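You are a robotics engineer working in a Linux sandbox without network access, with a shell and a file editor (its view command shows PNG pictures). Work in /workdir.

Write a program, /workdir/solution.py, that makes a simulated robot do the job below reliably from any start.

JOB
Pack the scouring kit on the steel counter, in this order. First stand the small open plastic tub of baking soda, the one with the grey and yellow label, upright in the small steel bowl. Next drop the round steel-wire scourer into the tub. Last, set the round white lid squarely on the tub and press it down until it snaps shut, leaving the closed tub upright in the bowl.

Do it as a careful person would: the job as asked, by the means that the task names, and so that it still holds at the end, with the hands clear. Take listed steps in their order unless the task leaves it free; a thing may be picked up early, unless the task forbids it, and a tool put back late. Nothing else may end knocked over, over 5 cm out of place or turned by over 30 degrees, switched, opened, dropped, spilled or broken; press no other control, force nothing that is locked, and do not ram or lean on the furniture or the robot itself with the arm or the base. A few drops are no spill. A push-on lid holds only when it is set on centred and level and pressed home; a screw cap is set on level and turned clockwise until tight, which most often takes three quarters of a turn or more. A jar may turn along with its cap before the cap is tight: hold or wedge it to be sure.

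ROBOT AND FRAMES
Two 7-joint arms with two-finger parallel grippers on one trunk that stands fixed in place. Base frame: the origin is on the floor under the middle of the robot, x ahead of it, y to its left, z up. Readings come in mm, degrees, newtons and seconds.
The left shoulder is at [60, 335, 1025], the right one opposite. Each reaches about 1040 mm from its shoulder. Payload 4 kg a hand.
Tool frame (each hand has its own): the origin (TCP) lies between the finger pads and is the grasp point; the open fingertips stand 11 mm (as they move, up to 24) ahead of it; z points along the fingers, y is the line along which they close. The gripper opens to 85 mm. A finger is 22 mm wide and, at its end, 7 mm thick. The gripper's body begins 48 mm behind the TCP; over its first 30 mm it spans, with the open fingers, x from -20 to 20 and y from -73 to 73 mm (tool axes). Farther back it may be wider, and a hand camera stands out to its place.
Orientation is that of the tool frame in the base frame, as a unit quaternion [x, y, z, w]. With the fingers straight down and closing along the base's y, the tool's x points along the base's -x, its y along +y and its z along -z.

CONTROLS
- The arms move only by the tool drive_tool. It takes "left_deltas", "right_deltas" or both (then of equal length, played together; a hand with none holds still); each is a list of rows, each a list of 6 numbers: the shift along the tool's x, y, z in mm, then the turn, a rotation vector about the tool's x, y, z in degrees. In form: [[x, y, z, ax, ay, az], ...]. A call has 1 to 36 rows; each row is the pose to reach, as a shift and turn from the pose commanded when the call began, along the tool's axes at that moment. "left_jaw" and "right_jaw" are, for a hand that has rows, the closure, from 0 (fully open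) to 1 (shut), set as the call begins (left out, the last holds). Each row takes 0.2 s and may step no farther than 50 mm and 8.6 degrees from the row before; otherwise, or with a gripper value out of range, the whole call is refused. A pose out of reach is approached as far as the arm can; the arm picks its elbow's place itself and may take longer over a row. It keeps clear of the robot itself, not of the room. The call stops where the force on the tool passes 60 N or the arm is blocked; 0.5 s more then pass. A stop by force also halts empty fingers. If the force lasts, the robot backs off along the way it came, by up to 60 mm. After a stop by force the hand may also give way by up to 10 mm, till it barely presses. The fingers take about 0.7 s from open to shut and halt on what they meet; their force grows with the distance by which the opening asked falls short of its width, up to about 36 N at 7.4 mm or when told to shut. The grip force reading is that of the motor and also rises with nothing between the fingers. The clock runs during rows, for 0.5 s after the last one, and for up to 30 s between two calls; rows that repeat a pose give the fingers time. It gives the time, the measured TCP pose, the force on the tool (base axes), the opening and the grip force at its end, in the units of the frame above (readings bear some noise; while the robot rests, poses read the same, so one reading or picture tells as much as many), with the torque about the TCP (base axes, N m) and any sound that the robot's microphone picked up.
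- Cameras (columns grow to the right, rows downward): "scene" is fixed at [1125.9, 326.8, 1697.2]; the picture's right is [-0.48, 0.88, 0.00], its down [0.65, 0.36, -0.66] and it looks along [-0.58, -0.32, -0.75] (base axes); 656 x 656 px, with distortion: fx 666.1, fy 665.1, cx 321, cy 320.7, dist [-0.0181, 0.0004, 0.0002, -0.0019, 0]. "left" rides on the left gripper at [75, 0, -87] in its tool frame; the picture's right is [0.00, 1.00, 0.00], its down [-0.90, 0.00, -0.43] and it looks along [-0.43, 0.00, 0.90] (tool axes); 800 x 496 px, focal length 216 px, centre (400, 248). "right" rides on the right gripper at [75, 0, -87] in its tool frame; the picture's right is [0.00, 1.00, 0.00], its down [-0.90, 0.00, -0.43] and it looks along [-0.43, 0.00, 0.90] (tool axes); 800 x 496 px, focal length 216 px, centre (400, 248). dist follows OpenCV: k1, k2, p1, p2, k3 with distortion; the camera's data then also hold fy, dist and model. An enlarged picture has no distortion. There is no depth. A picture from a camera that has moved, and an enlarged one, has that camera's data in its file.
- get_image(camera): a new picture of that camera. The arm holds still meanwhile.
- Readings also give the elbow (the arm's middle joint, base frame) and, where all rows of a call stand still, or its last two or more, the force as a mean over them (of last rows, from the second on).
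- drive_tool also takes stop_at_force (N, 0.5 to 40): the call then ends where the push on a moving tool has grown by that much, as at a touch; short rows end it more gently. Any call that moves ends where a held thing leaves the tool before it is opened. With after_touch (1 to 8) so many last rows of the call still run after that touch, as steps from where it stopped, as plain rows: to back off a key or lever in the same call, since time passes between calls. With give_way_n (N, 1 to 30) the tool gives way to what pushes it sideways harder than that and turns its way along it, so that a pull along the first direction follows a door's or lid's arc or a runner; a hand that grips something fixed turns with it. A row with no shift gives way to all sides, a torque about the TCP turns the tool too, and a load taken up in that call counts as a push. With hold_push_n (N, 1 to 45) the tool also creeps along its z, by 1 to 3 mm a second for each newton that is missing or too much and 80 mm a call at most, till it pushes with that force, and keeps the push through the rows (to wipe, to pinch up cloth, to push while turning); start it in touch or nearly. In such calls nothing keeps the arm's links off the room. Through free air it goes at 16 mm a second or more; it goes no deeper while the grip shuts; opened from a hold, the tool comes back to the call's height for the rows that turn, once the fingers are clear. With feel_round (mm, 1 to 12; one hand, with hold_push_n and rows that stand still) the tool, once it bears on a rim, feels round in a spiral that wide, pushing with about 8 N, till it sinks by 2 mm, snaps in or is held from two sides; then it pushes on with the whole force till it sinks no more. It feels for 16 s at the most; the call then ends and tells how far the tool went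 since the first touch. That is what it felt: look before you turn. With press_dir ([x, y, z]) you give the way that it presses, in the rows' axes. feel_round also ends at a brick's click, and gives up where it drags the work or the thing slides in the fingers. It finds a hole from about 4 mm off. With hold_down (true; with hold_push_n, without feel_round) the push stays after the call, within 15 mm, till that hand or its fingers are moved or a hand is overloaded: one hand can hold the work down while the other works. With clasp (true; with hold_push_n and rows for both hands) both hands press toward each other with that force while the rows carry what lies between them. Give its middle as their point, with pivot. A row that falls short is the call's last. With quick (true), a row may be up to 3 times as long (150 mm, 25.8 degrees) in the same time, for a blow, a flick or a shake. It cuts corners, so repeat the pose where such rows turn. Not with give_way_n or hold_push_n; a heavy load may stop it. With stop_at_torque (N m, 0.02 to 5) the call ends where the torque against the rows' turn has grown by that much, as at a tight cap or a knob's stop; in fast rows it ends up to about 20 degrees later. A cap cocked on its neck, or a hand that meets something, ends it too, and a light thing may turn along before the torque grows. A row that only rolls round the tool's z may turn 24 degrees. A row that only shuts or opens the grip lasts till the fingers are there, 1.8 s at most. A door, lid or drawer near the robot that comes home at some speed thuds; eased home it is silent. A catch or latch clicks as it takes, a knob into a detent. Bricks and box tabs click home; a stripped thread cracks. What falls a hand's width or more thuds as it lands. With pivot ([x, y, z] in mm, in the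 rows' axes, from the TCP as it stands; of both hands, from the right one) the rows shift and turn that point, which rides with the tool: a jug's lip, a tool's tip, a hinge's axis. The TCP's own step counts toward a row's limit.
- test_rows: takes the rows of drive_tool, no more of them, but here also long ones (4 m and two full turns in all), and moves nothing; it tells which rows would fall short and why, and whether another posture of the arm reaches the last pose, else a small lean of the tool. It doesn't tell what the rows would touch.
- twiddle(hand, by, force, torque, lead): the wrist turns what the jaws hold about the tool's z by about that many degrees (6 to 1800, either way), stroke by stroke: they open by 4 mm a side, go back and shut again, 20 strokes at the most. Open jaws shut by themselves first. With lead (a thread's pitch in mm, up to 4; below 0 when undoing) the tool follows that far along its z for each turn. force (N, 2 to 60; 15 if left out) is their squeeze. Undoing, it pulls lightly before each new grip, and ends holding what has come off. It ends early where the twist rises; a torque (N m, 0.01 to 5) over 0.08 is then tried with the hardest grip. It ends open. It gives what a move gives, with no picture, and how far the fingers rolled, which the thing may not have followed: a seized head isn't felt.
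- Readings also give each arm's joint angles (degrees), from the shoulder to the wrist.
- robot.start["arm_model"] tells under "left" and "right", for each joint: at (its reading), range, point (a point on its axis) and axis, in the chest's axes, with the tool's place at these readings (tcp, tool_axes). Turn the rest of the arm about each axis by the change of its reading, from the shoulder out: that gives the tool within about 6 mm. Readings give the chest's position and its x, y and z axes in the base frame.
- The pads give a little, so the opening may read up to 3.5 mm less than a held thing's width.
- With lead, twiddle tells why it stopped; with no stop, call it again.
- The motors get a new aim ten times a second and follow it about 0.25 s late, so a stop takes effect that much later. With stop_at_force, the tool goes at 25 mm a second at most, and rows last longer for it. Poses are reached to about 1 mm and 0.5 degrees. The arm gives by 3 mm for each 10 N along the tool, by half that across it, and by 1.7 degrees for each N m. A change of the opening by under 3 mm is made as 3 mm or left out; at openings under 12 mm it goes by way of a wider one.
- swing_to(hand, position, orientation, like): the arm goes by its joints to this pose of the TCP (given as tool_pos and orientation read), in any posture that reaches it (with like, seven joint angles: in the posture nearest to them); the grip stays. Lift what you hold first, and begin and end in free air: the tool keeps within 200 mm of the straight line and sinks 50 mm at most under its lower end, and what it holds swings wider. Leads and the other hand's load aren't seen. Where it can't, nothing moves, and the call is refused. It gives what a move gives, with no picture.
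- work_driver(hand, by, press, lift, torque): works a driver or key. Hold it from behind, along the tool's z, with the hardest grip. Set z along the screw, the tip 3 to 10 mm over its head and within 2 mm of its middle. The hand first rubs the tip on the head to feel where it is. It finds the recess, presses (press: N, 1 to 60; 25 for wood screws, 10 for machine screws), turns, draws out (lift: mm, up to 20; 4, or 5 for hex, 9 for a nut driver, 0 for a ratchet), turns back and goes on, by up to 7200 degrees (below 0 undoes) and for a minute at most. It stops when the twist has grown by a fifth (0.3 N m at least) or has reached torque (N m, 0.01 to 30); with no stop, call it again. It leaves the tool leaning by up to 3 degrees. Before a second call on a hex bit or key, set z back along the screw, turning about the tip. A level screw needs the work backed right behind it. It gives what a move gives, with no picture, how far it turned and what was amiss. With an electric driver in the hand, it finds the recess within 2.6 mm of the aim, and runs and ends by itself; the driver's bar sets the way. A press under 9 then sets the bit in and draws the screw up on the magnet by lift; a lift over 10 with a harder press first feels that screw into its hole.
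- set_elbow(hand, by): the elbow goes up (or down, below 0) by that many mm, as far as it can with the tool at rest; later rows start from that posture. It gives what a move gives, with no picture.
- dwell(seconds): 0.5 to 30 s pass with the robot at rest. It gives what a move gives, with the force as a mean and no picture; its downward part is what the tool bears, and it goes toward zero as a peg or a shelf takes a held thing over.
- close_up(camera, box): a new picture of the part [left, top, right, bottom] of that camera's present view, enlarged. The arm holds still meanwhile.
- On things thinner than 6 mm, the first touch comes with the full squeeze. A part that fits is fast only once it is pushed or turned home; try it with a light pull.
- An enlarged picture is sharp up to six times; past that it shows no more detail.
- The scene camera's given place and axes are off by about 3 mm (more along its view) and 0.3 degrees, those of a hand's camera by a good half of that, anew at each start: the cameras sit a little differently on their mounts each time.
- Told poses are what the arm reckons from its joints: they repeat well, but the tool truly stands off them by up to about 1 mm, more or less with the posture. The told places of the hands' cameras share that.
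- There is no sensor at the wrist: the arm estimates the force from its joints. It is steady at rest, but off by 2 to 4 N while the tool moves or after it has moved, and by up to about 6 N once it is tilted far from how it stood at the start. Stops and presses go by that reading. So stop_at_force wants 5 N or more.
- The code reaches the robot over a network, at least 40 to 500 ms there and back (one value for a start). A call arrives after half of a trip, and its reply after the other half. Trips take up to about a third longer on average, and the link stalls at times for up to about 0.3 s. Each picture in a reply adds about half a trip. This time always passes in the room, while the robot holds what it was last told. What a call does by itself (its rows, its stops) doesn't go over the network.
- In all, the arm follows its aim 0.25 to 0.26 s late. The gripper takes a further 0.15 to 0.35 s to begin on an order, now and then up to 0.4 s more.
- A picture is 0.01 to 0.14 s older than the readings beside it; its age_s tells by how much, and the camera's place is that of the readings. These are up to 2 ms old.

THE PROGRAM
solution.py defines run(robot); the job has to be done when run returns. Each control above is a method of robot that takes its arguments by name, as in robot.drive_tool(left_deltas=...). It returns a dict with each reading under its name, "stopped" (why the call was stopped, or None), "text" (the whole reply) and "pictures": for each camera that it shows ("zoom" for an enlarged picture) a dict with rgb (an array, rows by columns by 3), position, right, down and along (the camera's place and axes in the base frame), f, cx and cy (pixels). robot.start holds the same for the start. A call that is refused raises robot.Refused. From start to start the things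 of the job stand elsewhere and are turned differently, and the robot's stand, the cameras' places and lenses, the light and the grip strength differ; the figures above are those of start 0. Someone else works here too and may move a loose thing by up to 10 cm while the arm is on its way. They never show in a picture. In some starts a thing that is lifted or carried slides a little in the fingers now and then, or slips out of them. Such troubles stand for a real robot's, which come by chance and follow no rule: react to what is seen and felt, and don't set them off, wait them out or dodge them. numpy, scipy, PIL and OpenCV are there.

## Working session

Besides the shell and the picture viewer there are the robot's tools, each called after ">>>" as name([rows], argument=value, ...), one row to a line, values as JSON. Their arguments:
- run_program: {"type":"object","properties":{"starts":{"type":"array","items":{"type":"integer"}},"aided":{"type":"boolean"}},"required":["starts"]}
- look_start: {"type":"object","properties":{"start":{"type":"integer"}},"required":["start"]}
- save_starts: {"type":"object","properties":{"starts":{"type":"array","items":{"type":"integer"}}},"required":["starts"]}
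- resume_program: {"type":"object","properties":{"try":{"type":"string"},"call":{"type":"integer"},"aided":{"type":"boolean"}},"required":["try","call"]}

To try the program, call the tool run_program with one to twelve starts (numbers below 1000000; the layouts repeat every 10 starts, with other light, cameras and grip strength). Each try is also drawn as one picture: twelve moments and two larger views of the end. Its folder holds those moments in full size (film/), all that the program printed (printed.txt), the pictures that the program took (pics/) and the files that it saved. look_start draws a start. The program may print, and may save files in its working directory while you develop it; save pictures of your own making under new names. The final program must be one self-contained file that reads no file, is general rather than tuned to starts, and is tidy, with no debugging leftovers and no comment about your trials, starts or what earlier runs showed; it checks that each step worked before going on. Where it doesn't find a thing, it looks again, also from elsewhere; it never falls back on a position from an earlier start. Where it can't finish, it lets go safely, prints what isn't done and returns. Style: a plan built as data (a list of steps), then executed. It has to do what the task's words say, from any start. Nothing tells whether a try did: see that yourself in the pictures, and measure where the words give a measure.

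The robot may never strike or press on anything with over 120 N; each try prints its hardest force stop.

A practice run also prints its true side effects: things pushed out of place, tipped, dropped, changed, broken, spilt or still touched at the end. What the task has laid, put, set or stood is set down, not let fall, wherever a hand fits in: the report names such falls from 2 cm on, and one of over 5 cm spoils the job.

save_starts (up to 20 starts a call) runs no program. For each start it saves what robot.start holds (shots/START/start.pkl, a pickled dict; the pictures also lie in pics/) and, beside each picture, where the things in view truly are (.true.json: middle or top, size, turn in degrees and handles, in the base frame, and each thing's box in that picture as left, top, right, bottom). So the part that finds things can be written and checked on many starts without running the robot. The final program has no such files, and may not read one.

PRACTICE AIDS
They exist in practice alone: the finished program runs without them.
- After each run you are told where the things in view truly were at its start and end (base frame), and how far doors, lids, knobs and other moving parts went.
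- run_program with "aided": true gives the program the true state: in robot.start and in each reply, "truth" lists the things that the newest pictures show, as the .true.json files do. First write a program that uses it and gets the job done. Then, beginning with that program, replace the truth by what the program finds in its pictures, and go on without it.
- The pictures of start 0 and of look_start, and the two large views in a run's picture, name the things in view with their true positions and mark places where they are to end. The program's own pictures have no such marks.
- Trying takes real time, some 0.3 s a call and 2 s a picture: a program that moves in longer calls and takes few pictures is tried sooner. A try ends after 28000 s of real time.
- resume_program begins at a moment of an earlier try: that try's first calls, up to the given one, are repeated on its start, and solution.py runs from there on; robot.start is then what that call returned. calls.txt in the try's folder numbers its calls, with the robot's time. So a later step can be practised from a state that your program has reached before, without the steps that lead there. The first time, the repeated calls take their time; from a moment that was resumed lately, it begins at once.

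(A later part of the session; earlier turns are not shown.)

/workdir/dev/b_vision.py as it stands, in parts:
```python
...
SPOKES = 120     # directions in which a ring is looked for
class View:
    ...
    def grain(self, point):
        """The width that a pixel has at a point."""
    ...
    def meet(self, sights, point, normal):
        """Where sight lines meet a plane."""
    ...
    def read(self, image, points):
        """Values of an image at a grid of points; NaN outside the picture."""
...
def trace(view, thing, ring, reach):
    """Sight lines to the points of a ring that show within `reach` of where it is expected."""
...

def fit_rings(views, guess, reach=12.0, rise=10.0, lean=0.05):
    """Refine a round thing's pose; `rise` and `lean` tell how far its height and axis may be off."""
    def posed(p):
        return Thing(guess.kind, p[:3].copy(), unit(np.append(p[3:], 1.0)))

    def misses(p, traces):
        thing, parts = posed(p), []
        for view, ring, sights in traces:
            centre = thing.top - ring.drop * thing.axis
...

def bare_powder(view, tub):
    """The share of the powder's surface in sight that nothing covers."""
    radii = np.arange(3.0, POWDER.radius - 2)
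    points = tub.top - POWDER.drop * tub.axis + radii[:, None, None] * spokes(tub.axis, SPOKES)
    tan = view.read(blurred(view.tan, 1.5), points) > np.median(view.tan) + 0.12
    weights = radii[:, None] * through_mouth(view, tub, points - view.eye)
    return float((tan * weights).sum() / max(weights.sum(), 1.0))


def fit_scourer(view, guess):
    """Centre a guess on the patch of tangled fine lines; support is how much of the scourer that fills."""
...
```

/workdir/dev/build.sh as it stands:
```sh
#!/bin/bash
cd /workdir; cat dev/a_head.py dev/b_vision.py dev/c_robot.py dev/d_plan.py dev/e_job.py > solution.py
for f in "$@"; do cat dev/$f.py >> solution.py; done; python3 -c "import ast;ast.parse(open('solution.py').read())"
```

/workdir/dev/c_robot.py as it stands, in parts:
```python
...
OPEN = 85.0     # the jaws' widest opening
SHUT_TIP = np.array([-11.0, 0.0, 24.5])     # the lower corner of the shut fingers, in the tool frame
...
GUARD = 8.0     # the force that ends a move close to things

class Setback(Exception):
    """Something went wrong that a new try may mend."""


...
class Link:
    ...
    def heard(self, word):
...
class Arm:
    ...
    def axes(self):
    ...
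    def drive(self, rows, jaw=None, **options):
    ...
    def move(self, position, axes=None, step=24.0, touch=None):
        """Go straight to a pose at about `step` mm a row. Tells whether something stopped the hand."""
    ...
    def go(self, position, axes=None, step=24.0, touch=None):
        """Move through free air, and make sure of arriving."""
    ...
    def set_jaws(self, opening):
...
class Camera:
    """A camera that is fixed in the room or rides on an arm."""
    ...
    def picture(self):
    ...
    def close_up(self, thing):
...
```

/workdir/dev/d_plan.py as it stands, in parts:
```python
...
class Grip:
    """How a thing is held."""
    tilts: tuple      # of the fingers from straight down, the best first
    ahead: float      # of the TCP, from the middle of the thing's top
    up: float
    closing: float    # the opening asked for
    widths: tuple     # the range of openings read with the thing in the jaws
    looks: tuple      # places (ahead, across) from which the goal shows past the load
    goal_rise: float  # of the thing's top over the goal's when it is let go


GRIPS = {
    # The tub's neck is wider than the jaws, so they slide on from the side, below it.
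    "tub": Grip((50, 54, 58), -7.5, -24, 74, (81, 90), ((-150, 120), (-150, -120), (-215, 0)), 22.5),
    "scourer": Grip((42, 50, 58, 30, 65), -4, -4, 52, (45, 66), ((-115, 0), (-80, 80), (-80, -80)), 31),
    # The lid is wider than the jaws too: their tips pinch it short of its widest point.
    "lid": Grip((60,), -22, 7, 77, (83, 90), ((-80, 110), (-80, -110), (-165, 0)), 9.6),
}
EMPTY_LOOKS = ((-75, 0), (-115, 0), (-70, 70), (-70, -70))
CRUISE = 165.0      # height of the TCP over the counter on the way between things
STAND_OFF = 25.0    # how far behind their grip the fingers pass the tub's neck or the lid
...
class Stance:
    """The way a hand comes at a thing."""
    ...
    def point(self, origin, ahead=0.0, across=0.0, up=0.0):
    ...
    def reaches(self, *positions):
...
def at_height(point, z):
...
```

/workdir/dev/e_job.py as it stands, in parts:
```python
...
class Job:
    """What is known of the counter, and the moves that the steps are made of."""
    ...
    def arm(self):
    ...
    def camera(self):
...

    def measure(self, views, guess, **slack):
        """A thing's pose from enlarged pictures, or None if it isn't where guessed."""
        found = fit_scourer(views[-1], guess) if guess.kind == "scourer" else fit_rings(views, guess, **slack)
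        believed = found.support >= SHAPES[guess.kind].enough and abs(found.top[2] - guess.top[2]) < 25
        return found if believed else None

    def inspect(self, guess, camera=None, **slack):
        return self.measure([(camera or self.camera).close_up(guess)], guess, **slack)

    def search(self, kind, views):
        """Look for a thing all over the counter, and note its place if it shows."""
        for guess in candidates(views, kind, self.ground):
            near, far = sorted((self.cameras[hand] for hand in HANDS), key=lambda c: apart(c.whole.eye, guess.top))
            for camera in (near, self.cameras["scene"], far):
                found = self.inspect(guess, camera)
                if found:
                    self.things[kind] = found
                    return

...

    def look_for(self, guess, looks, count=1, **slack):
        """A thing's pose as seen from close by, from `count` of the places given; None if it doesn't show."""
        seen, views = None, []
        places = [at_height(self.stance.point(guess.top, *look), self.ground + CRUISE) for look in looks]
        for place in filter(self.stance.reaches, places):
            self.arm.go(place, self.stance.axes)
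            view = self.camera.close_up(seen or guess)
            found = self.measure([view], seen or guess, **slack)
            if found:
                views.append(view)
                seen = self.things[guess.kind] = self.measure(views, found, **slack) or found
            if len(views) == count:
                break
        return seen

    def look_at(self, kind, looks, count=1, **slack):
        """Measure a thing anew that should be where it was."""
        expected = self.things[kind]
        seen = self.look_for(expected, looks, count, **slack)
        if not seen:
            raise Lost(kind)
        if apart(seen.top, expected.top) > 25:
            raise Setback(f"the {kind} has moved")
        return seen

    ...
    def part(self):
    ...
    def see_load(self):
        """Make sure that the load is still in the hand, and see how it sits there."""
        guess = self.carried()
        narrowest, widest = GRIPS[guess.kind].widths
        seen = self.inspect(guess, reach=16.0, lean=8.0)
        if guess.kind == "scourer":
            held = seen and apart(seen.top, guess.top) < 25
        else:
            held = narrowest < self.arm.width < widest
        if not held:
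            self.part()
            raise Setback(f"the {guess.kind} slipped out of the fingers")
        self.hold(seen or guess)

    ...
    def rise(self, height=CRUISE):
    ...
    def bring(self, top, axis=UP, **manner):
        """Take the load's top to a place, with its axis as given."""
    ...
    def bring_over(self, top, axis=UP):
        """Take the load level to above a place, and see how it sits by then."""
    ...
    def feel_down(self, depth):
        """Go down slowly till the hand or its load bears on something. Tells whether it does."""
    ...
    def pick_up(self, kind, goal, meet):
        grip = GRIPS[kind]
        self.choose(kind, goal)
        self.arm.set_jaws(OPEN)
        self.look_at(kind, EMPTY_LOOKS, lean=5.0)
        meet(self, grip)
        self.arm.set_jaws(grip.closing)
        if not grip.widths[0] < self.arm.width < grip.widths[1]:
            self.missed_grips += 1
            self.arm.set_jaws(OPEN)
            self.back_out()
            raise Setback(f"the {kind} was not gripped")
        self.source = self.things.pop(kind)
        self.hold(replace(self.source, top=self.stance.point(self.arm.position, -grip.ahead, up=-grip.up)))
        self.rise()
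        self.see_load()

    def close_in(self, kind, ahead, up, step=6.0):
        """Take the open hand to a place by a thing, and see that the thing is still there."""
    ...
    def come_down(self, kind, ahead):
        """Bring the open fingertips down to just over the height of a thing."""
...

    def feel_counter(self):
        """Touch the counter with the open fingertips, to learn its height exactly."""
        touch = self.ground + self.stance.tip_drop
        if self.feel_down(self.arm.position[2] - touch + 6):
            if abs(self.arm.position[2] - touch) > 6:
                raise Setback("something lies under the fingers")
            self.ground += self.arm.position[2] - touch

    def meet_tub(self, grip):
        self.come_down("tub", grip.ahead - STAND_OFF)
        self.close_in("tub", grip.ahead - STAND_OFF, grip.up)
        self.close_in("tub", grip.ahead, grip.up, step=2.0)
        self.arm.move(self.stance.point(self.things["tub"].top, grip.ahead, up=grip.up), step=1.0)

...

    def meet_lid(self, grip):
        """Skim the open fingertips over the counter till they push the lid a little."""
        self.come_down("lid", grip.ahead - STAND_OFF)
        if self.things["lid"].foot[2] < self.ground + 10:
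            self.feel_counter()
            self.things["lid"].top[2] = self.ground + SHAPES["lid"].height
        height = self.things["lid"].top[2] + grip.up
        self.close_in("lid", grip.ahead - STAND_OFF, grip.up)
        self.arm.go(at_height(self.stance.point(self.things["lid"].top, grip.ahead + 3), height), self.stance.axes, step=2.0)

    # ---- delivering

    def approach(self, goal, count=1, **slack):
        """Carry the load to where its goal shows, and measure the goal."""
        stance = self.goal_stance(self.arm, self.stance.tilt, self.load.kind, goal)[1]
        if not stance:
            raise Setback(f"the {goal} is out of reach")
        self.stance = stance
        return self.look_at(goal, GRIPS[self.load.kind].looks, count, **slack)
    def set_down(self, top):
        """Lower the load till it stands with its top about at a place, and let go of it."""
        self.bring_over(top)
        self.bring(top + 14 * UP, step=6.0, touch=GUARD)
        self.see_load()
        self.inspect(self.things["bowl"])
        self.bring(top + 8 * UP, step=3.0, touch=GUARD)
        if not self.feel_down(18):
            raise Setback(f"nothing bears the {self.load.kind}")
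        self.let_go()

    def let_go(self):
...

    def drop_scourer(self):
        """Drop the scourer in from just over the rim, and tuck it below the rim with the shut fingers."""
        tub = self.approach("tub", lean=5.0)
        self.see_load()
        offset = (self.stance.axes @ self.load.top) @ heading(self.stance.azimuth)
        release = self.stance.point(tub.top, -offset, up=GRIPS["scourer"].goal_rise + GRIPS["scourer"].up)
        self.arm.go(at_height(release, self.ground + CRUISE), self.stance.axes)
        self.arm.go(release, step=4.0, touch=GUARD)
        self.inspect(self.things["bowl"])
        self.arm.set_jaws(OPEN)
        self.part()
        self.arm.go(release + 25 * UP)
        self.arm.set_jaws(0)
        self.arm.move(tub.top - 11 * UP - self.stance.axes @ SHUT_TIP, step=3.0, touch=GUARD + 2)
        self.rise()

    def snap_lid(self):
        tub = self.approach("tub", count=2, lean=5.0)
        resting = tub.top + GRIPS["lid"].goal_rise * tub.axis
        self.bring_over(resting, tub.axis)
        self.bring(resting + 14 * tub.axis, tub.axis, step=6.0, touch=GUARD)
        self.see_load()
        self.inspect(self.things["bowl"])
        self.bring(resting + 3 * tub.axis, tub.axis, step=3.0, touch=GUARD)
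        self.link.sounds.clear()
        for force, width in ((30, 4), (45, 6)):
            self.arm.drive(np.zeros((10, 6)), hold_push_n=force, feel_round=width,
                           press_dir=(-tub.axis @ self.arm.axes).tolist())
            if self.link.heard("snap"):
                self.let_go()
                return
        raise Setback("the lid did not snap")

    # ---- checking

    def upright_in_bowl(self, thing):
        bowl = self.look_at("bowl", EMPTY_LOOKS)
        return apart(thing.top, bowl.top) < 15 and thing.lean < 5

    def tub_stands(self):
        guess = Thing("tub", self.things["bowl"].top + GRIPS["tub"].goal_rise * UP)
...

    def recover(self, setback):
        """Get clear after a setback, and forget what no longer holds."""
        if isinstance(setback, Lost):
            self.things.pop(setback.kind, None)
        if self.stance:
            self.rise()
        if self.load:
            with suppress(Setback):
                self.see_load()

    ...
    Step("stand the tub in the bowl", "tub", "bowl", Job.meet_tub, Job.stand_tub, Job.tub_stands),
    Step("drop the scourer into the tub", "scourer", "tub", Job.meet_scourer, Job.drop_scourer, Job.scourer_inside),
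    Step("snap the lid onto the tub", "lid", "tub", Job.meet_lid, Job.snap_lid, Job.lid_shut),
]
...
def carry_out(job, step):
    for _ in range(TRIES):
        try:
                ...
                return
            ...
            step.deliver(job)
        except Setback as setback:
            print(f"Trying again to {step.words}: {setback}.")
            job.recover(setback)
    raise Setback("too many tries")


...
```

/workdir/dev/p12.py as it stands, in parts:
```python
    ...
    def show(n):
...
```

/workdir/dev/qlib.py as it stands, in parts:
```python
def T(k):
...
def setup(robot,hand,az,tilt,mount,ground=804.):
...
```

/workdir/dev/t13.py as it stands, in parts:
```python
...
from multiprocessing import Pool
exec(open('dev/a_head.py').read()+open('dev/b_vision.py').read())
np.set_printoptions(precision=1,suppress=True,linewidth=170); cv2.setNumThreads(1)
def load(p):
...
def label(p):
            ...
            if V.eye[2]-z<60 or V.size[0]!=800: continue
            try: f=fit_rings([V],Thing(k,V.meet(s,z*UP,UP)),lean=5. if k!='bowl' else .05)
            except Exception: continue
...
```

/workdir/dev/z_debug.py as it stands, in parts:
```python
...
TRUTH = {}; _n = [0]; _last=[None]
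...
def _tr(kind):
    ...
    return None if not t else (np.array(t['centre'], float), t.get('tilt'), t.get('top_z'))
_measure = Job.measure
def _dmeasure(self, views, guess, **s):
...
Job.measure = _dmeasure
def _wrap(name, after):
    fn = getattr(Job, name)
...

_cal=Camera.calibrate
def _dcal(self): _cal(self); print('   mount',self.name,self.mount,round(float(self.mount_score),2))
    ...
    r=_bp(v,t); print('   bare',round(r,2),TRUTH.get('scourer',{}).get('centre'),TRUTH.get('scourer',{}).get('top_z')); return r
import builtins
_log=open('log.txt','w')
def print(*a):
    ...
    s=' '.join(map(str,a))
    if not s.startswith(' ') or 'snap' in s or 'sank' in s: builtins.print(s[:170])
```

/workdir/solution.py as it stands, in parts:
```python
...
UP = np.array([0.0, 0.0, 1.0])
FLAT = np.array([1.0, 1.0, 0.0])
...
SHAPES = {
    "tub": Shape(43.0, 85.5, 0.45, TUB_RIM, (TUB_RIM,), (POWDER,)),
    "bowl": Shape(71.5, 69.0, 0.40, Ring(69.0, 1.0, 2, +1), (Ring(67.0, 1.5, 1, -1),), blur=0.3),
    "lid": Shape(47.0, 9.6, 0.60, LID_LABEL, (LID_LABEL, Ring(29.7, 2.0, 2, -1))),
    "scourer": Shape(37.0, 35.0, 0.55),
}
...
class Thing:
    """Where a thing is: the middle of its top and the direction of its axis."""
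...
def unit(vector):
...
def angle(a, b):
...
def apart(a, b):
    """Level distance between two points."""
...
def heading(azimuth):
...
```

```bash
cd /workdir; python3 - <<'EOF'
def sub(s,a,b,new):
    i=s.index(a); j=s.index(b,i); return s[:i]+new+s[j:]
c=open('dev/c_robot.py').read()
c=c.replace('''class Setback(Exception):
    """Something went wrong that a new try may mend."""
''','''class Failure(Exception):
    """The job can't be finished."""


class Setback(Failure):
    """Something went wrong that a new try may mend."""
''')
open('dev/c_robot.py','w').write(c)

d=open('dev/d_plan.py').read()
d=d.replace("    widths: tuple     # the range of openings read with the thing in the jaws\n","    width: float      # the least opening read in a good grip\n")
d=d.replace("74, (81, 90),","74, 81,").replace("52, (45, 66),","52, 45,").replace("-22, 7, 77, (83, 90),","-25, 7, 77, 82,")
d=d.replace("(-165, 0)), 9.6)","(-165, 0)), 10.5)")
open('dev/d_plan.py','w').write(d)

e=open('dev/e_job.py').read()
e=sub(e,'    def measure(','    def search(','''    def inspect(self, guess, camera=None, **slack):
        """A thing's pose from an enlarged picture, or None if it isn't where guessed."""
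        view = (camera or self.camera).close_up(guess)
        found = fit_scourer(view, guess) if guess.kind == "scourer" else fit_rings(view, guess, **slack)
        believed = found.support >= SHAPES[guess.kind].enough and abs(found.top[2] - guess.top[2]) < 25
        return found if believed else None

''')
e=sub(e,'    def look_for(','    def look_at(','''    def look_for(self, guess, looks, count=1, **slack):
        """A thing's pose as seen from close by, from `count` of the places given; None if it doesn't show."""
        sightings = []
        places = [at_height(self.stance.point(guess.top, *look), self.ground + CRUISE) for look in looks]
        for place in filter(self.stance.reaches, places):
            if len(sightings) < count:
                self.arm.go(place, self.stance.axes)
                sightings += filter(None, [self.inspect(guess, **slack)])
        if not sightings:
            return None
        self.things[guess.kind] = Thing(guess.kind, np.mean([seen.top for seen in sightings], axis=0),
                                        unit(np.mean([seen.axis for seen in sightings], axis=0)))
        return self.things[guess.kind]

''')
e=e.replace('''        narrowest, widest = GRIPS[guess.kind].widths
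        seen = self.inspect(guess, reach=16.0, lean=8.0)''','''        seen = self.inspect(guess, lean=8.0)''')
e=e.replace("held = narrowest < self.arm.width < widest","held = self.arm.width > GRIPS[guess.kind].closing + 1.2")
e=e.replace("if not grip.widths[0] < self.arm.width < grip.widths[1]:","if self.arm.width < grip.width:")
e=sub(e,'    def feel_counter(','    def meet_tub(','')
e=sub(e,'    def meet_lid(','    # ---- delivering','''    def meet_lid(self, grip):
        """Skim the open fingertips over the counter till they push the lid a little."""
        self.come_down("lid", grip.ahead - STAND_OFF)
        self.close_in("lid", grip.ahead - STAND_OFF, grip.up, step=3.0)
        self.arm.go(self.stance.point(self.things["lid"].top, grip.ahead + 5, up=grip.up), self.stance.axes, step=2.0)

''')
e=e.replace('''        self.inspect(self.things["bowl"])\n''','')
e=sub(e,'    def drop_scourer(','    def recover(','''    def drop_scourer(self):
        """Let the scourer go where the opening fingers just clear the rim."""
        tub, grip = self.approach("tub", lean=5.0), GRIPS["scourer"]
        self.see_load()
        offset = (self.stance.axes @ self.load.top) @ heading(self.stance.azimuth)
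        release = self.stance.point(tub.top, -offset, up=grip.goal_rise + grip.up)
        self.arm.go(at_height(release, self.ground + CRUISE), self.stance.axes)
        self.arm.go(release, step=4.0, touch=GUARD)
        self.arm.set_jaws(OPEN)
        self.part()
        self.rise()

    def lay_lid(self):
        tub = self.approach("tub", count=2, lean=5.0)
        resting = tub.top + GRIPS["lid"].goal_rise * tub.axis
        self.bring_over(resting, tub.axis)
        self.bring(resting + 14 * tub.axis, tub.axis, step=6.0, touch=GUARD)
        self.see_load()
        self.bring(resting, tub.axis, step=2.0, touch=GUARD)
        self.let_go()

    # ---- checking and finishing

    def finger_to(self, point, touch=GUARD):
        """Come down on a point with the tip of the shut fingers. Tells whether they were stopped."""
        tcp = point - self.stance.axes @ SHUT_TIP
        self.arm.set_jaws(0)
        self.arm.go(at_height(tcp, self.ground + CRUISE), self.stance.axes)
        return self.arm.move(tcp, step=5.0, touch=touch)

    def upright_in_bowl(self, thing, lean):
        return apart(thing.top, self.look_at("bowl", SIDE_LOOKS).top) < 16 and thing.lean < lean

    def tub_stands(self):
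        guess = Thing("tub", self.things["bowl"].top + GRIPS["tub"].goal_rise * UP)
        tub = self.look_for(guess, SIDE_LOOKS, reach=20.0, lean=8.0)
        return bool(tub) and self.upright_in_bowl(tub, 4.0)

    def covers_powder(self):
        tub = self.look_at("tub", SIDE_LOOKS, lean=5.0)
        return bare_powder(self.camera.close_up(tub), tub) < 0.82

    def tuck_scourer(self):
        """If the scourer is in the tub, make sure that it lies below the rim."""
        if not self.covers_powder():
            return False
        if self.finger_to(self.things["tub"].top - 11 * UP, touch=15.0):
            raise Setback("the scourer sticks out")
        self.rise()
        return self.covers_powder()

    def square_lid(self, lid, tub):
        """Draw the lid under a light fingertip towards its high side, till its skirt drops over the rim."""
        offset = FLAT * (lid.top - tub.top)
        way = -unit(offset if np.linalg.norm(offset) > 4 else FLAT * (lid.axis - tub.axis))
        self.finger_to(lid.top + 3 * UP)
        self.feel_down(9)
        self.arm.move(self.arm.position - UP)
        self.arm.move(self.arm.position + (np.linalg.norm(offset) + 4) * way, step=1.0)

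    def press_lid(self, lid, force):
        self.finger_to(self.stance.point(lid.top, -2, up=1.5))
        self.arm.drive(np.zeros((6, 6)), hold_push_n=force, press_dir=(-UP @ self.arm.axes).tolist())

    def shut_lid(self):
        """If the lid lies on the tub, square it up and press it till it snaps."""
        tub, forces, draws = self.things["tub"], [36, 45, 45], 0
        lid = Thing("lid", tub.top + 6 * tub.axis, tub.axis)
        while True:
            lid = self.look_for(lid, SIDE_LOOKS, reach=20.0, lean=8.0)
            if lid and self.link.heard("snap"):
                if not self.upright_in_bowl(lid, 8.0):
                    raise Failure("the shut tub is not upright in the bowl")
                return True
            if not lid or apart(lid.top, tub.top) > 20 or not forces:
                return False
            if angle(lid.axis, tub.axis) > 1.7 and draws < 3:
                self.square_lid(lid, tub)
                draws += 1
            else:
                self.press_lid(lid, forces.pop(0))
                draws = 0
            self.rise()

    def has_landed(self, goal, check):
        """Whether the load left the hand at its goal and is as it should be there."""
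        landed = self.parting is not None and apart(self.parting, self.things[goal].top) < 130
        if landed:
            self.arm.set_jaws(OPEN)
            landed = check(self)
        self.parting = None
        return landed

''')
e=e.replace("Job.drop_scourer, Job.scourer_inside","Job.drop_scourer, Job.tuck_scourer").replace("Job.snap_lid, Job.lid_shut","Job.lay_lid, Job.shut_lid")
e=e.replace('raise Setback("too many tries")','raise Failure("too many tries")')
e=e.replace('''    except Setback as setback:
        print(f"Not done ({setback}): "''','''    except Failure as failure:
        print(f"Not done ({failure}): "''')
open('dev/e_job.py','w').write(e)
d=open('dev/d_plan.py').read()
d=d.replace("EMPTY_LOOKS = ((-75, 0), (-115, 0), (-70, 70), (-70, -70))","SIDE_LOOKS = ((-115, 0), (-70, 70), (-70, -70))     # from which a thing shows past shut fingers\nEMPTY_LOOKS = ((-75, 0), *SIDE_LOOKS)")
open('dev/d_plan.py','w').write(d)

b=open('dev/b_vision.py').read()
b=sub(b,'def fit_rings(','def bare_powder','''def fit_rings(view, guess, reach=12.0, lean=0.05):
    """Refine a round thing's pose, whose place may be off by `reach` and its axis by `lean`."""
    shape = SHAPES[guess.kind]
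    start = np.append(guess.top, guess.axis[:2] / guess.axis[2])
    slack = np.array([10.0, np.radians(lean), np.radians(lean)])

    def posed(pose):
        return Thing(guess.kind, pose[:3].copy(), unit(np.append(pose[3:], 1.0)))

    def misses(pose, traces):
        thing, parts = posed(pose), []
        for ring, sights in traces:
            centre = thing.top - ring.drop * thing.axis
            parts.append(np.linalg.norm(view.meet(sights, centre, thing.axis) - centre, axis=1) - ring.radius)
        return np.concatenate(parts) / (shape.blur + 0.5 * view.grain(guess.top))

    def softened(pose, traces):
        miss = misses(pose, traces)
        return np.concatenate([miss / np.sqrt(1 + miss * miss / 2), (pose[2:] - start[2:]) / slack])

    def settled(pose):
        for span, rings in ((reach, shape.rings[:1]), (2.5, shape.rings[:1]), (1.0, shape.rings + shape.inner)):
            traces = [(ring, trace(view, posed(pose), ring, span + ring.drop * slack[1])) for ring in rings]
            pose = least_squares(softened, pose, x_scale=[1, 1, 1, 0.02, 0.02], args=(traces,)).x
        hits = np.sum(abs(misses(pose, traces[:len(shape.rings)])) < 1.5)
        return replace(posed(pose), support=float(hits / (SPOKES * len(shape.rings))))

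    fits = []
    for nearer in (0.0, 0.05, -0.05):
        fits.append(settled(start + np.append(nearer * (view.eye - guess.top), [0, 0])))
        if fits[-1].support > 0.9:
            break
    return max(fits, key=lambda fit: fit.support)


''')
open('dev/b_vision.py','w').write(b)

z=open('dev/z_debug.py').read()
z=sub(z,'_measure = Job.measure','def _wrap','''def _rep(fit):
    def w(view, guess, **s):
        f = fit(view, guess, **s); t = _tr(guess.kind); mid = (f.top + f.foot) / 2
        print(f'   [{_n[0]}] see {guess.kind} {f.support:.2f}', mid, 'lean', np.degrees(f.axis[:2]), *(('err', mid - t[0], 'tilt', t[1], t[2] or '') if t else ()))
        return f
    return w
fit_rings=_rep(fit_rings); fit_scourer=_rep(fit_scourer)
''')
z=z.replace("_cal=Camera.calibrate","""_wrap('square_lid', lambda s,l,t: print('squared: off',l.top-t.top,'tilt',np.degrees(l.axis-t.axis)[:2]))
_wrap('press_lid', lambda s,l,f: print('pressed',f,'tip off',s.arm.position+s.arm.axes@SHUT_TIP-l.top))
_wrap('let_go', lambda s: print('     let go w',s.arm.width))
_cal=Camera.calibrate""")
z=z.replace("if not s.startswith(' ') or 'snap' in s or 'sank' in s:","if not s.startswith(' ') and not s.startswith('Done'):")
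z=z.replace("import builtins","""_fin=Job.finish
def _dfin(self):
    _fin(self); self.cameras['scene'].picture(); print('END snap',self.link.heard('snap'),*[(k,TRUTH[k]['centre'],TRUTH[k].get('tilt')) for k in ('tub','bowl','lid') if k in TRUTH])
Job.finish=_dfin
import builtins""")
open('dev/z_debug.py','w').write(z)
EOF
sed -i 's/fit_rings(\[V\]/fit_rings(V/' dev/t13.py; dev/build.sh z_debug; python3 -m pyflakes solution.py 2>&1 | head
```

```text
python3.13: No module named pyflakes
```

>>> run_program(starts=[21,22,24,25,26,27], aided=true)

```text
start 21: the program ran to its end; ended at 232 s after 147 calls; force stops 0; side effects: none; picture: runs/026_start21/film.png
truly, at the start (base frame, mm): baking soda tub middle [802.0, -23.0, 847.0], turned -35.0 degrees; small steel bowl middle [534.0, 158.0, 839.0], turned -38.0 degrees; steel scourer middle [649.0, -311.0, 822.0], turned 45.0 degrees
truly, at the end (base frame, mm): baking soda tub middle [533.0, 156.0, 853.0], turned -8.0 degrees; small steel bowl middle [533.0, 156.0, 839.0], turned -37.0 degrees; steel scourer middle [533.0, 156.0, 854.0]
Trying again to drop the scourer into the tub: the scourer is not where it was.
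Trying again to snap the lid onto the tub: the left hand fell short of its aim.
Trying again to snap the lid onto the tub: the left hand fell short of its aim.
Trying again to snap the lid onto the tub: the left hand fell short of its aim.
Trying again to snap the lid onto the tub: the left hand fell short of its aim.
Trying again to snap the lid onto the tub: the left hand fell short of its aim.
Trying again to snap the lid onto the tub: the left hand fell short of its aim.
Trying again to snap the lid onto the tub: the left hand fell short of its aim.
Trying again to snap the lid onto the tub: the left hand fell short of its aim.
Not done (too many tries): snap the lid onto the tub
END snap False ('tub', [533.0, 156.0, 853.0], 2) ('bowl', [533.0, 156.0, 839.0], 0) ('lid', [600.0, 333.0, 809.0], 0)

start 22: the program ran to its end; ended at 244 s after 141 calls; force stops 0; side effects: none; picture: runs/026_start22/film.png
truly, at the start (base frame, mm): baking soda tub middle [797.0, -9.0, 847.0], turned -98.0 degrees; small steel bowl middle [808.0, 171.0, 839.0], turned 39.0 degrees; steel scourer middle [540.0, -329.0, 822.0], turned 13.0 degrees; lid middle [539.0, 300.0, 809.0], turned -90.0 degrees
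truly, at the end (base frame, mm): baking soda tub middle [803.0, 173.0, 853.0], turned -100.0 degrees; small steel bowl middle [803.0, 173.0, 839.0], turned 41.0 degrees; steel scourer middle [800.0, 173.0, 852.0]
Trying again to drop the scourer into the tub: the scourer is not where it was.
pressed 36 tip off [1.9 1.4 0.8]
END snap True ('tub', [803.0, 173.0, 853.0], 0) ('bowl', [803.0, 173.0, 839.0], 0) ('lid', [803.0, 174.0, 896.0], 0)

start 24: the program ran to its end; ended at 235 s after 148 calls; force stops 0; side effects: none; picture: runs/026_start24/film.png
truly, at the start (base frame, mm): baking soda tub middle [693.0, 85.0, 847.0], turned -143.0 degrees; small steel bowl middle [865.0, 295.0, 839.0], turned -118.0 degrees; steel scourer middle [824.0, -186.0, 822.0], turned -128.0 degrees
truly, at the end (base frame, mm): baking soda tub middle [864.0, 294.0, 853.0], turned -104.0 degrees; small steel bowl middle [864.0, 294.0, 839.0], turned -119.0 degrees; steel scourer middle [864.0, 294.0, 854.0]
Trying again to stand the tub in the bowl: the tub slipped out of the fingers.
pressed 36 tip off [ 1.   0.1 -0.3]
END snap True ('tub', [864.0, 294.0, 853.0], 0) ('bowl', [864.0, 294.0, 839.0], 0) ('lid', [863.0, 294.0, 895.0], 0)

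start 25: the program ran to its end; ended at 224 s after 128 calls; force stops 0; side effects: none; picture: runs/026_start25/film.png
truly, at the start (base frame, mm): baking soda tub middle [620.0, 0.0, 847.0], turned -171.0 degrees; small steel bowl middle [763.0, -36.0, 839.0], turned -91.0 degrees; steel scourer middle [762.0, -475.0, 822.0], turned 82.0 degrees
truly, at the end (base frame, mm): baking soda tub middle [757.0, -38.0, 853.0], turned 177.0 degrees; small steel bowl middle [757.0, -38.0, 839.0], turned -92.0 degrees; steel scourer middle [757.0, -39.0, 864.0]
pressed 36 tip off [ 1.5 -1.7 -0.5]
END snap True ('tub', [757.0, -38.0, 853.0], 1) ('bowl', [757.0, -38.0, 839.0], 0) ('lid', [757.0, -38.0, 895.0], 1)

start 26: the program ran to its end; ended at 194 s after 129 calls; force stops 0; side effects: none; picture: runs/026_start26/film.png
truly, at the start (base frame, mm): baking soda tub middle [968.0, -35.0, 847.0], turned -25.0 degrees; small steel bowl middle [771.0, 132.0, 839.0], turned -29.0 degrees; steel scourer middle [814.0, -54.0, 822.0], turned 29.0 degrees
truly, at the end (base frame, mm): baking soda tub middle [769.0, 132.0, 853.0], turned -5.0 degrees; small steel bowl middle [769.0, 132.0, 839.0], turned -28.0 degrees; steel scourer middle [767.0, 130.0, 851.0]
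pressed 36 tip off [ 0.9 -0.7 -0.9]
END snap True ('tub', [769.0, 132.0, 853.0], 1) ('bowl', [769.0, 132.0, 839.0], 0) ('lid', [769.0, 131.0, 895.0], 1)

start 27: the program ran to its end; ended at 649 s after 490 calls; force stops 0; side effects: none; picture: runs/026_start27/film.png
truly, at the start (base frame, mm): baking soda tub middle [827.0, -165.0, 847.0], turned 49.0 degrees; small steel bowl middle [798.0, 170.0, 839.0], turned -80.0 degrees; steel scourer middle [741.0, -327.0, 822.0], turned -34.0 degrees; lid middle [624.0, 300.0, 809.0], turned -90.0 degrees
truly, at the end (base frame, mm): baking soda tub middle [792.0, 170.0, 853.0], turned 66.0 degrees; small steel bowl middle [792.0, 170.0, 839.0], turned -80.0 degrees; steel scourer middle [791.0, 170.0, 870.0]
Trying again to snap the lid onto the tub: the right hand was stopped: stopped in row 8 (right hand): the held thing left the tool; the commanded pose is now the measured
Trying again to snap the lid onto the tub: the lid is not where it was.
Trying again to snap the lid onto the tub: the lid is not where it was.
Trying again to snap the lid onto the tub: the lid is not where it was.
Trying again to snap the lid onto the tub: the lid is not where it was.
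Trying again to snap the lid onto the tub: the lid is not where it was.
Trying again to snap the lid onto the tub: the lid is not where it was.
Trying again to snap the lid onto the tub: the lid is not where it was.
Not done (too many tries): snap the lid onto the tub
END snap False ('tub', [792.0, 170.0, 853.0], 1) ('bowl', [792.0, 170.0, 839.0], 0) ('lid', [712.0, 266.0, 814.0], 174)
```

```bash
cd /workdir; cd runs; for s in 21 27; do echo == $s; sed -n '/Done: drop/,$p' 026_start$s/log.txt | cut -c1-170 | head -13; done; echo == 24;  sed -n 7,24p 026_start24/log.txt | cut -c1-170; echo == 22; sed -n '/Done: stand/,$p' 026_start22/log.txt | cut -c1-150 | tail -32
```

```text
== 21
Done: drop the scourer into the tub.
 [96] stance ('lid', 'tub') left -33.75 60 ground 806.2 joints [-10. -20.  16.  99.  -5.  78.  26.]
   [100] see lid 1.00 [600.2 334.3 806.7] lean [ 0.1 -0.1] err [ 0.2  0.3 -2.3] tilt 0 
   [103] see lid 1.00 [600.4 333.5 807.4] lean [ 0.1 -0.1] err [ 0.4 -0.5 -1.6] tilt 0 
   [105] see lid 1.00 [600.  333.2 807.5] lean [ 0.1 -0.1] err [ 0.  -0.8 -1.5] tilt 0 
   [110] see lid 1.00 [605.5 330.9 959.1] lean [ 0.1 -0.1] err [ 0.5 -0.1 -0.9] tilt 0 
     load [25.3 -0.1 -7.6] w 85.3 gf 25.9
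Trying again to snap the lid onto the tub: the left hand fell short of its aim.
   [113] see lid 1.00 [537.9 121.  959.4] lean [0.5 0.4] err [-0.1 -0.  -1.6] tilt 1 
     load [24.4  6.1 -7.7] w 85.3 gf 25.6
Trying again to snap the lid onto the tub: the left hand fell short of its aim.
   [116] see lid 1.00 [538.4 120.4 959.1] lean [0.4 0.4] err [ 0.4  0.4 -1.9] tilt 1 
     load [24.5  6.1 -7.8] w 85.3 gf 25.6
== 27
Done: drop the scourer into the tub.
 [84] stance ('lid', 'tub') right 56.25 60 ground 807.3 joints [ 42.  42.  18.  74. -36.  26.  31.]
   [88] see lid 1.00 [625.7 299.7 807.6] lean [-0.1 -0.1] err [ 1.7 -0.3 -1.4] tilt 0 
   [91] see lid 1.00 [625.3 299.5 808.7] lean [-0.1 -0.1] err [ 1.3 -0.5 -0.3] tilt 0 
   [93] see lid 1.00 [625.2 299.8 808.9] lean [-0.1 -0.1] err [ 1.2 -0.2 -0.1] tilt 0 
   [98] see lid 1.00 [628.3 304.2 960.5] lean [-0.1 -0.2] err [ 0.3  0.2 -0.5] tilt 0 
     load [25.6 -0.  -7.3] w 84.9 gf 17.3
   [99] stop [723.7, 130.9, 971.3] F [-0.7, 0.2, -2.0] w 77.2 0.1 the held thing left the tool; the comman 
Trying again to snap the lid onto the tub: the right hand was stopped: stopped in row 8 (right hand): the held thing left the tool; the commanded pose is now the measured
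   [100] see lid 0.51 [766.6 152.4 941.4] lean [-1.9 -0.7] err [  54.6 -113.6  127.4] tilt 174 
   [104] see lid 0.42 [760.5 144.2 940.9] lean [-2. -1.] err [  48.5 -121.8  126.9] tilt 174 
   [106] see lid 0.44 [781.4 138.5 941.2] lean [-1.  -0.2] err [  69.4 -127.5  127.2] tilt 174 
   [108] see lid 0.32 [765.5 169.4 935.2] lean [-0.1  4.8] err [ 53.5 -96.6 121.2] tilt 174 
== 24
 [12] stance ('tub', 'bowl') left -11.25 50 ground 805.1 joints [  7. -22.  -6. 114.   7.  51. -16.]
   [16] see tub 1.00 [693.   84.8 847.2] lean [ 0.3 -0.1] err [-0.  -0.2  0.2] tilt 0 
   [19] see tub 0.96 [692.7  85.  846.9] lean [ 0.  -0.1] err [-0.3 -0.  -0.1] tilt 0 
   [21] see tub 0.99 [692.9  85.  846.6] lean [ 0.4 -0.2] err [-0.1  0.  -0.4] tilt 0 
   [23] see tub 0.86 [693.   85.3 845.5] lean [1.4 0.5] err [-0.   0.3 -1.5] tilt 0 
   [27] stop [686.5, 87.2, 959.7] F [0.7, 0.5, -1.8] w 74.4 0.1 the held thing left the tool; the comman 
   [28] see tub 0.16 [693.6  85.7 933.9] lean [2.4 6.8] err [ 3.6 20.7 86.9] tilt 0 
Trying again to stand the tub in the bowl: the tub slipped out of the fingers.
   [33] see tub 0.72 [690.1  64.4 846.8] lean [ 0. -0.] err [ 0.1 -0.6 -0.2] tilt 0 
 [33] stance ('tub', 'bowl') left -33.75 50 ground 805.1 joints [  17.   32.  -14.  103.  100.   18. -107.]
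   [37] see tub 1.00 [689.9  64.7 846.8] lean [ 0.4 -0.2] err [-0.1 -0.3 -0.2] tilt 0 
   [40] see tub 0.91 [689.4  64.6 846.9] lean [-0.  -0.2] err [-0.6 -0.4 -0.1] tilt 0 
   [42] see tub 0.97 [690.1  64.7 846.9] lean [ 0.6 -0.3] err [ 0.1 -0.3 -0.1] tilt 0 
   [44] see tub 0.87 [689.9  64.4 846.5] lean [1.5 0.1] err [-0.1 -0.6 -0.5] tilt 0 
   [49] see tub 0.79 [690.2  64.2 950.8] lean [1.3 0.2] err [ 0.2 -0.8 -0.2] tilt 0 
     load [ 7.6 -0.5 23.5] w 82.4 gf 28.8
   [51] see bowl 0.80 [863.7 293.8 839.3] lean [-0.   0.1] err [-1.3 -1.2  0.3] tilt 0 
   [53] see bowl 0.87 [864.1 296.  839.1] lean [-0.  0.] err [-0.9  1.   0.1] tilt 0 
== 22
     load [6.6 2.4 4. ] w 53.6 gf 4.0
   [76] see tub 0.99 [801.3 174.8 854. ] lean [-0.  0.] err [-0.7  1.8  1. ] tilt 0 
 [76] stance ('tub',) left -15.0 42 ground 804.4 joints [  25.   28.   22.  103.  122.  -16. -122.]
   [77] see scourer 0.75 [695.1 199.9 956.3] lean [0. 0.] err [ 0.1 -2.1  7.3] tilt None 969.0
     load [7.3 2.7 3.9] w 53.6 gf 4.2
   [86] see tub 1.00 [801.1 174.6 853.6] lean [ 0. -0.] err [-0.9  1.6  0.6] tilt 0 
   bare 0.49 [800.0, 173.0, 852.0] 892.0
   [94] see tub 0.99 [801.  174.7 853.8] lean [ 0. -0.] err [-1.   1.7  0.8] tilt 0 
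   bare 0.5 [800.0, 173.0, 852.0] 892.0
Done: drop the scourer into the tub.
 [97] stance ('lid', 'tub') right 56.25 60 ground 804.4 joints [ -9. -20.  16.  99.  -5.  78.  25.]
   [101] see lid 1.00 [539.2 300.5 807.2] lean [0.1 0. ] err [ 0.2  0.5 -1.8] tilt 0 
   [104] see lid 1.00 [539.1 300.6 807.9] lean [0.1 0. ] err [ 0.1  0.6 -1.1] tilt 0 
   [106] see lid 1.00 [539.1 300.5 808.1] lean [0.1 0. ] err [ 0.1  0.5 -0.9] tilt 0 
   [111] see lid 1.00 [543.1 305.9 957.7] lean [0.1 0. ] err [ 0.1  0.9 -0.3] tilt 0 
     load [26.4  0.  -7.3] w 84.8 gf 33.5
   [113] see tub 0.84 [801.8 172.1 853.9] lean [-0.2  0.2] err [-0.2 -0.9  0.9] tilt 0 
   [115] see tub 0.91 [800.9 173.6 853. ] lean [-0.  -0.1] err [-1.1  0.6 -0. ] tilt 0 
 [115] stance ('tub',) right 37.5 60 ground 804.4 joints [ 60.  48.  29.  83.  44. -12. -63.]
   [117] see lid 1.00 [802.  172.7 956.1] lean [ 0.1 -0.1] err [ 1.  -0.3 -0.9] tilt 0 
     load [26.6 -0.1 -7.3] w 84.8 gf 32.6
   [119] see lid 1.00 [800.5 173.4 915.4] lean [0.3 0. ] err [ 0.5  0.4 -0.6] tilt 0 
     load [26.4 -0.1 -7.5] w 84.8 gf 32.9
     let go w 85.2
   [128] see lid 1.00 [802.4 173.1 894.5] lean [-0.4 -0.1] err [ 0.4  0.1 -1.5] tilt 0 
   [133] stop [791.3, 164.3, 921.3] F [-5.2, -2.1, 28.3] w 0.0 27.0 None 
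pressed 36 tip off [1.9 1.4 0.8]
   [134] stop [790.6, 162.9, 935.9] F [0.1, 2.1, 1.8] w 0.0 29.8 None snap
   [136] see lid 1.00 [802.9 174.5 894.7] lean [-0.   0.3] err [-0.1  0.5 -1.3] tilt 0 
   [138] see bowl 0.72 [801.2 172.7 839.3] lean [-0.   0.1] err [-1.8 -0.3  0.3] tilt 0 
Done: snap the lid onto the tub.
END snap True ('tub', [803.0, 173.0, 853.0], 0) ('bowl', [803.0, 173.0, 839.0], 0) ('lid', [803.0, 174.0, 896.0], 0)
```

View /workdir/runs/026_start27/film.png

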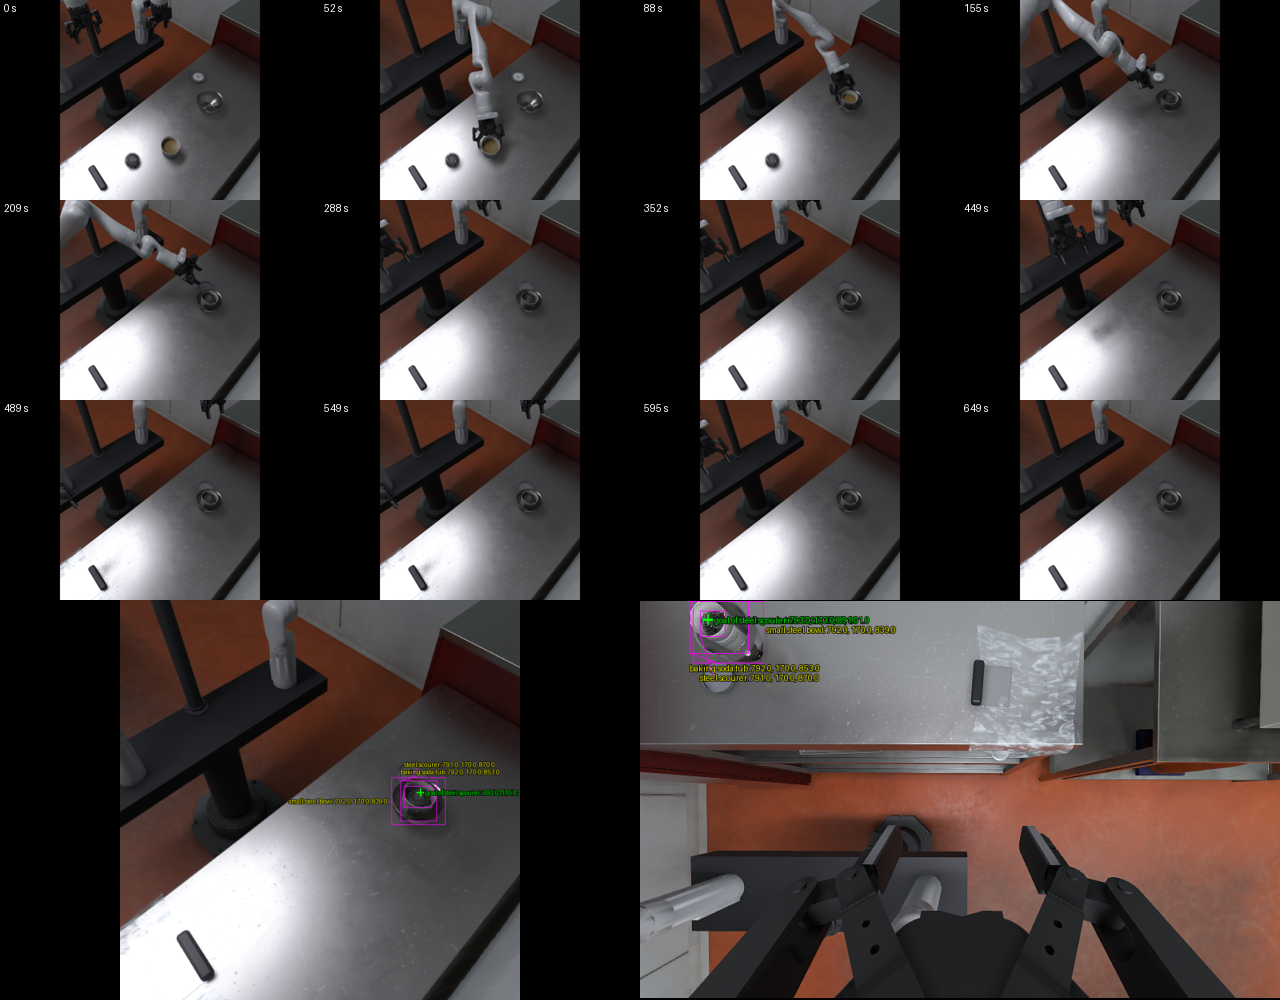

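```bash
cd /workdir; python3 - <<'EOF'
import pickle
s=pickle.load(open('shots/1/start.pkl','rb'))
print([j['range'] for j in s['arm_model']['left']['joints']] if 'joints' in s['arm_model']['left'] else s['arm_model']['left'])
EOF
cat > dev/q4.py <<'EOF'
def run(robot):
    job=setup(robot,'left',15,60,[74.8,-1.3,-88.8]); arm=job.arm; st=job.stance
    tub=np.array([533,156,969.])
    print(job.link.readings['left_joint angles'])
    for az in (15,0,-15,-30):
      st=Stance(arm,az,60)
      for name,p in (('side',st.point(tub,-80,-110)),('over',st.point(tub,-25)),('look',st.point(tub,-75))):
        shift=arm.axes.T@(p-arm.position); turn=Rotation.from_matrix(arm.axes.T@st.axes).as_rotvec(degrees=True)
        r=robot.test_rows(left_deltas=[np.append(shift,turn).tolist()])
        builtins.print(az,name,st.reaches(p),{k:v for k,v in r.items() if k not in('truth','pictures') and (az==15 and name=='side' or k=='text')})
EOF
dev/build.sh z_debug qlib q4
```

```text
{'at': [-2.12, 9.56, -26.45, 79.55, 4.26, 91.88, 156.13], 'range': [[-175.0, 175.0], [-126.0, 126.0], [-175.0, 175.0], [2.0, 145.0], [-175.0, 175.0], [-117.0, 117.0], [-175.0, 175.0]], 'point': [[60.0, 330.0, -128.4], [59.8, 335.4, 0.0], [94.5, 343.0, 207.5], [126.8, 338.5, 415.4], [314.7, 248.4, 422.6], [411.5, 205.4, 426.1], [411.4, 205.3, 258.6]], 'axis': [[0.0, 0.0, -1.0], [-0.0369, 0.9993, 0.0], [0.166, 0.0061, 0.9861], [0.4059, 0.9109, -0.074], [0.9139, -0.4045, 0.0325], [0.4048, 0.9144, 0.0003], [-0.0001, 0.0004, -1.0]], 'slides': [False, False, False, False, False, False, False], 'tcp': [411.4, 205.3, 116.6], 'tool_axes': [[-1.0, 0.0001, 0.0001], [0.0001, 1.0, 0.0004], [-0.0001, 0.0004, -1.0]]}
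```

>>> resume_program(try="026_start21", call=110, aided=true)

```text
start 21: the program ran to its end; ended at 182 s after 13 calls; force stops 0; side effects: tub/cap is still touched; picture: runs/027_start21/film.png
truly, at the start (base frame, mm): baking soda tub middle [802.0, -23.0, 847.0], turned -35.0 degrees; small steel bowl middle [534.0, 158.0, 839.0], turned -38.0 degrees; steel scourer middle [649.0, -311.0, 822.0], turned 45.0 degrees
truly, at the end (base frame, mm): baking soda tub middle [533.0, 156.0, 853.0], turned -8.0 degrees; small steel bowl middle [533.0, 156.0, 839.0], turned -37.0 degrees; steel scourer middle [533.0, 156.0, 854.0]; lid middle [605.0, 331.0, 960.0], turned -90.0 degrees
der); short by 130.0 mm and 33.0 degrees; no clear posture reaches the last pose from here; it does with the tool turned by [7.0, 2.0, 13.0] degrees about the base axes)'}
15 over True {'text': 'left hand would fall short: row 1 (row 1: joint 1 at its end (1 is at the shoulder); short by 16.0 mm and 4.0 degrees; another posture of the arm reaches the last pose)'}
15 look True {'text': 'left hand would fall short: row 1 (row 1: joint 4 at its end (1 is at the shoulder); short by 162.0 mm and 32.0 degrees; another posture of the arm reaches the last pose)'}
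0 side False {'text': 'left hand would fall short: row 1 (row 1: joint 4 at its end (1 is at the shoulder); short by 91.0 mm and 20.0 degrees; no clear posture reaches the last pose from here; it does with the tool turned by [0.0, 15.0, 0.0] degrees about the base axes)'}
0 over False {'text': 'left hand would fall short: row 1 (row 1: joint 4, 6 at its end (1 is at the shoulder); short by 92.0 mm and 15.0 degrees; another posture of the arm reaches the last pose)'}
0 look False {'text': 'left hand would fall short: row 1 (row 1: joint 4 at its end (1 is at the shoulder); short by 142.0 mm and 21.0 degrees; another posture of the arm reaches the last pose)'}
-15 side False {'text': 'left hand would fall short: row 1 (row 1: joint 4 at its end (1 is at the shoulder); short by 47.0 mm and 7.0 degrees; no clear posture reaches the last pose from here; it does with the tool turned by [-7.0, 2.0, -13.0] degrees about the base axes)'}
-15 over False {'text': 'left hand would fall short: row 1 (row 1: joint 4 at its end (1 is at the shoulder); short by 75.0 mm and 7.0 degrees; another posture of the arm reaches the last pose)'}
-15 look False {'text': 'left hand would fall short: row 1 (row 1: joint 4 at its end (1 is at the shoulder); short by 114.0 mm and 10.0 degrees; no clear posture reaches the last pose from here; it does with the tool turned by [-2.0, 12.0, -9.0] degrees about the base axes)'}
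-30 side False {'text': 'every row is in reach'}
-30 over False {'text': 'left hand would fall short: row 1 (row 1: joint 4 at its end (1 is at the shoulder); short by 24.0 mm and 1.0 degrees; another posture of the arm reaches the last pose)'}
-30 look False {'text': 'left hand would fall short: row 1 (row 1: joint 4 at its end (1 is at the shoulder); short by 71.0 mm and 2.0 degrees; no clear posture reaches the last pose from here; it does with the tool turned by [-7.0, 4.0, -13.0] degrees about the base axes)'}
```

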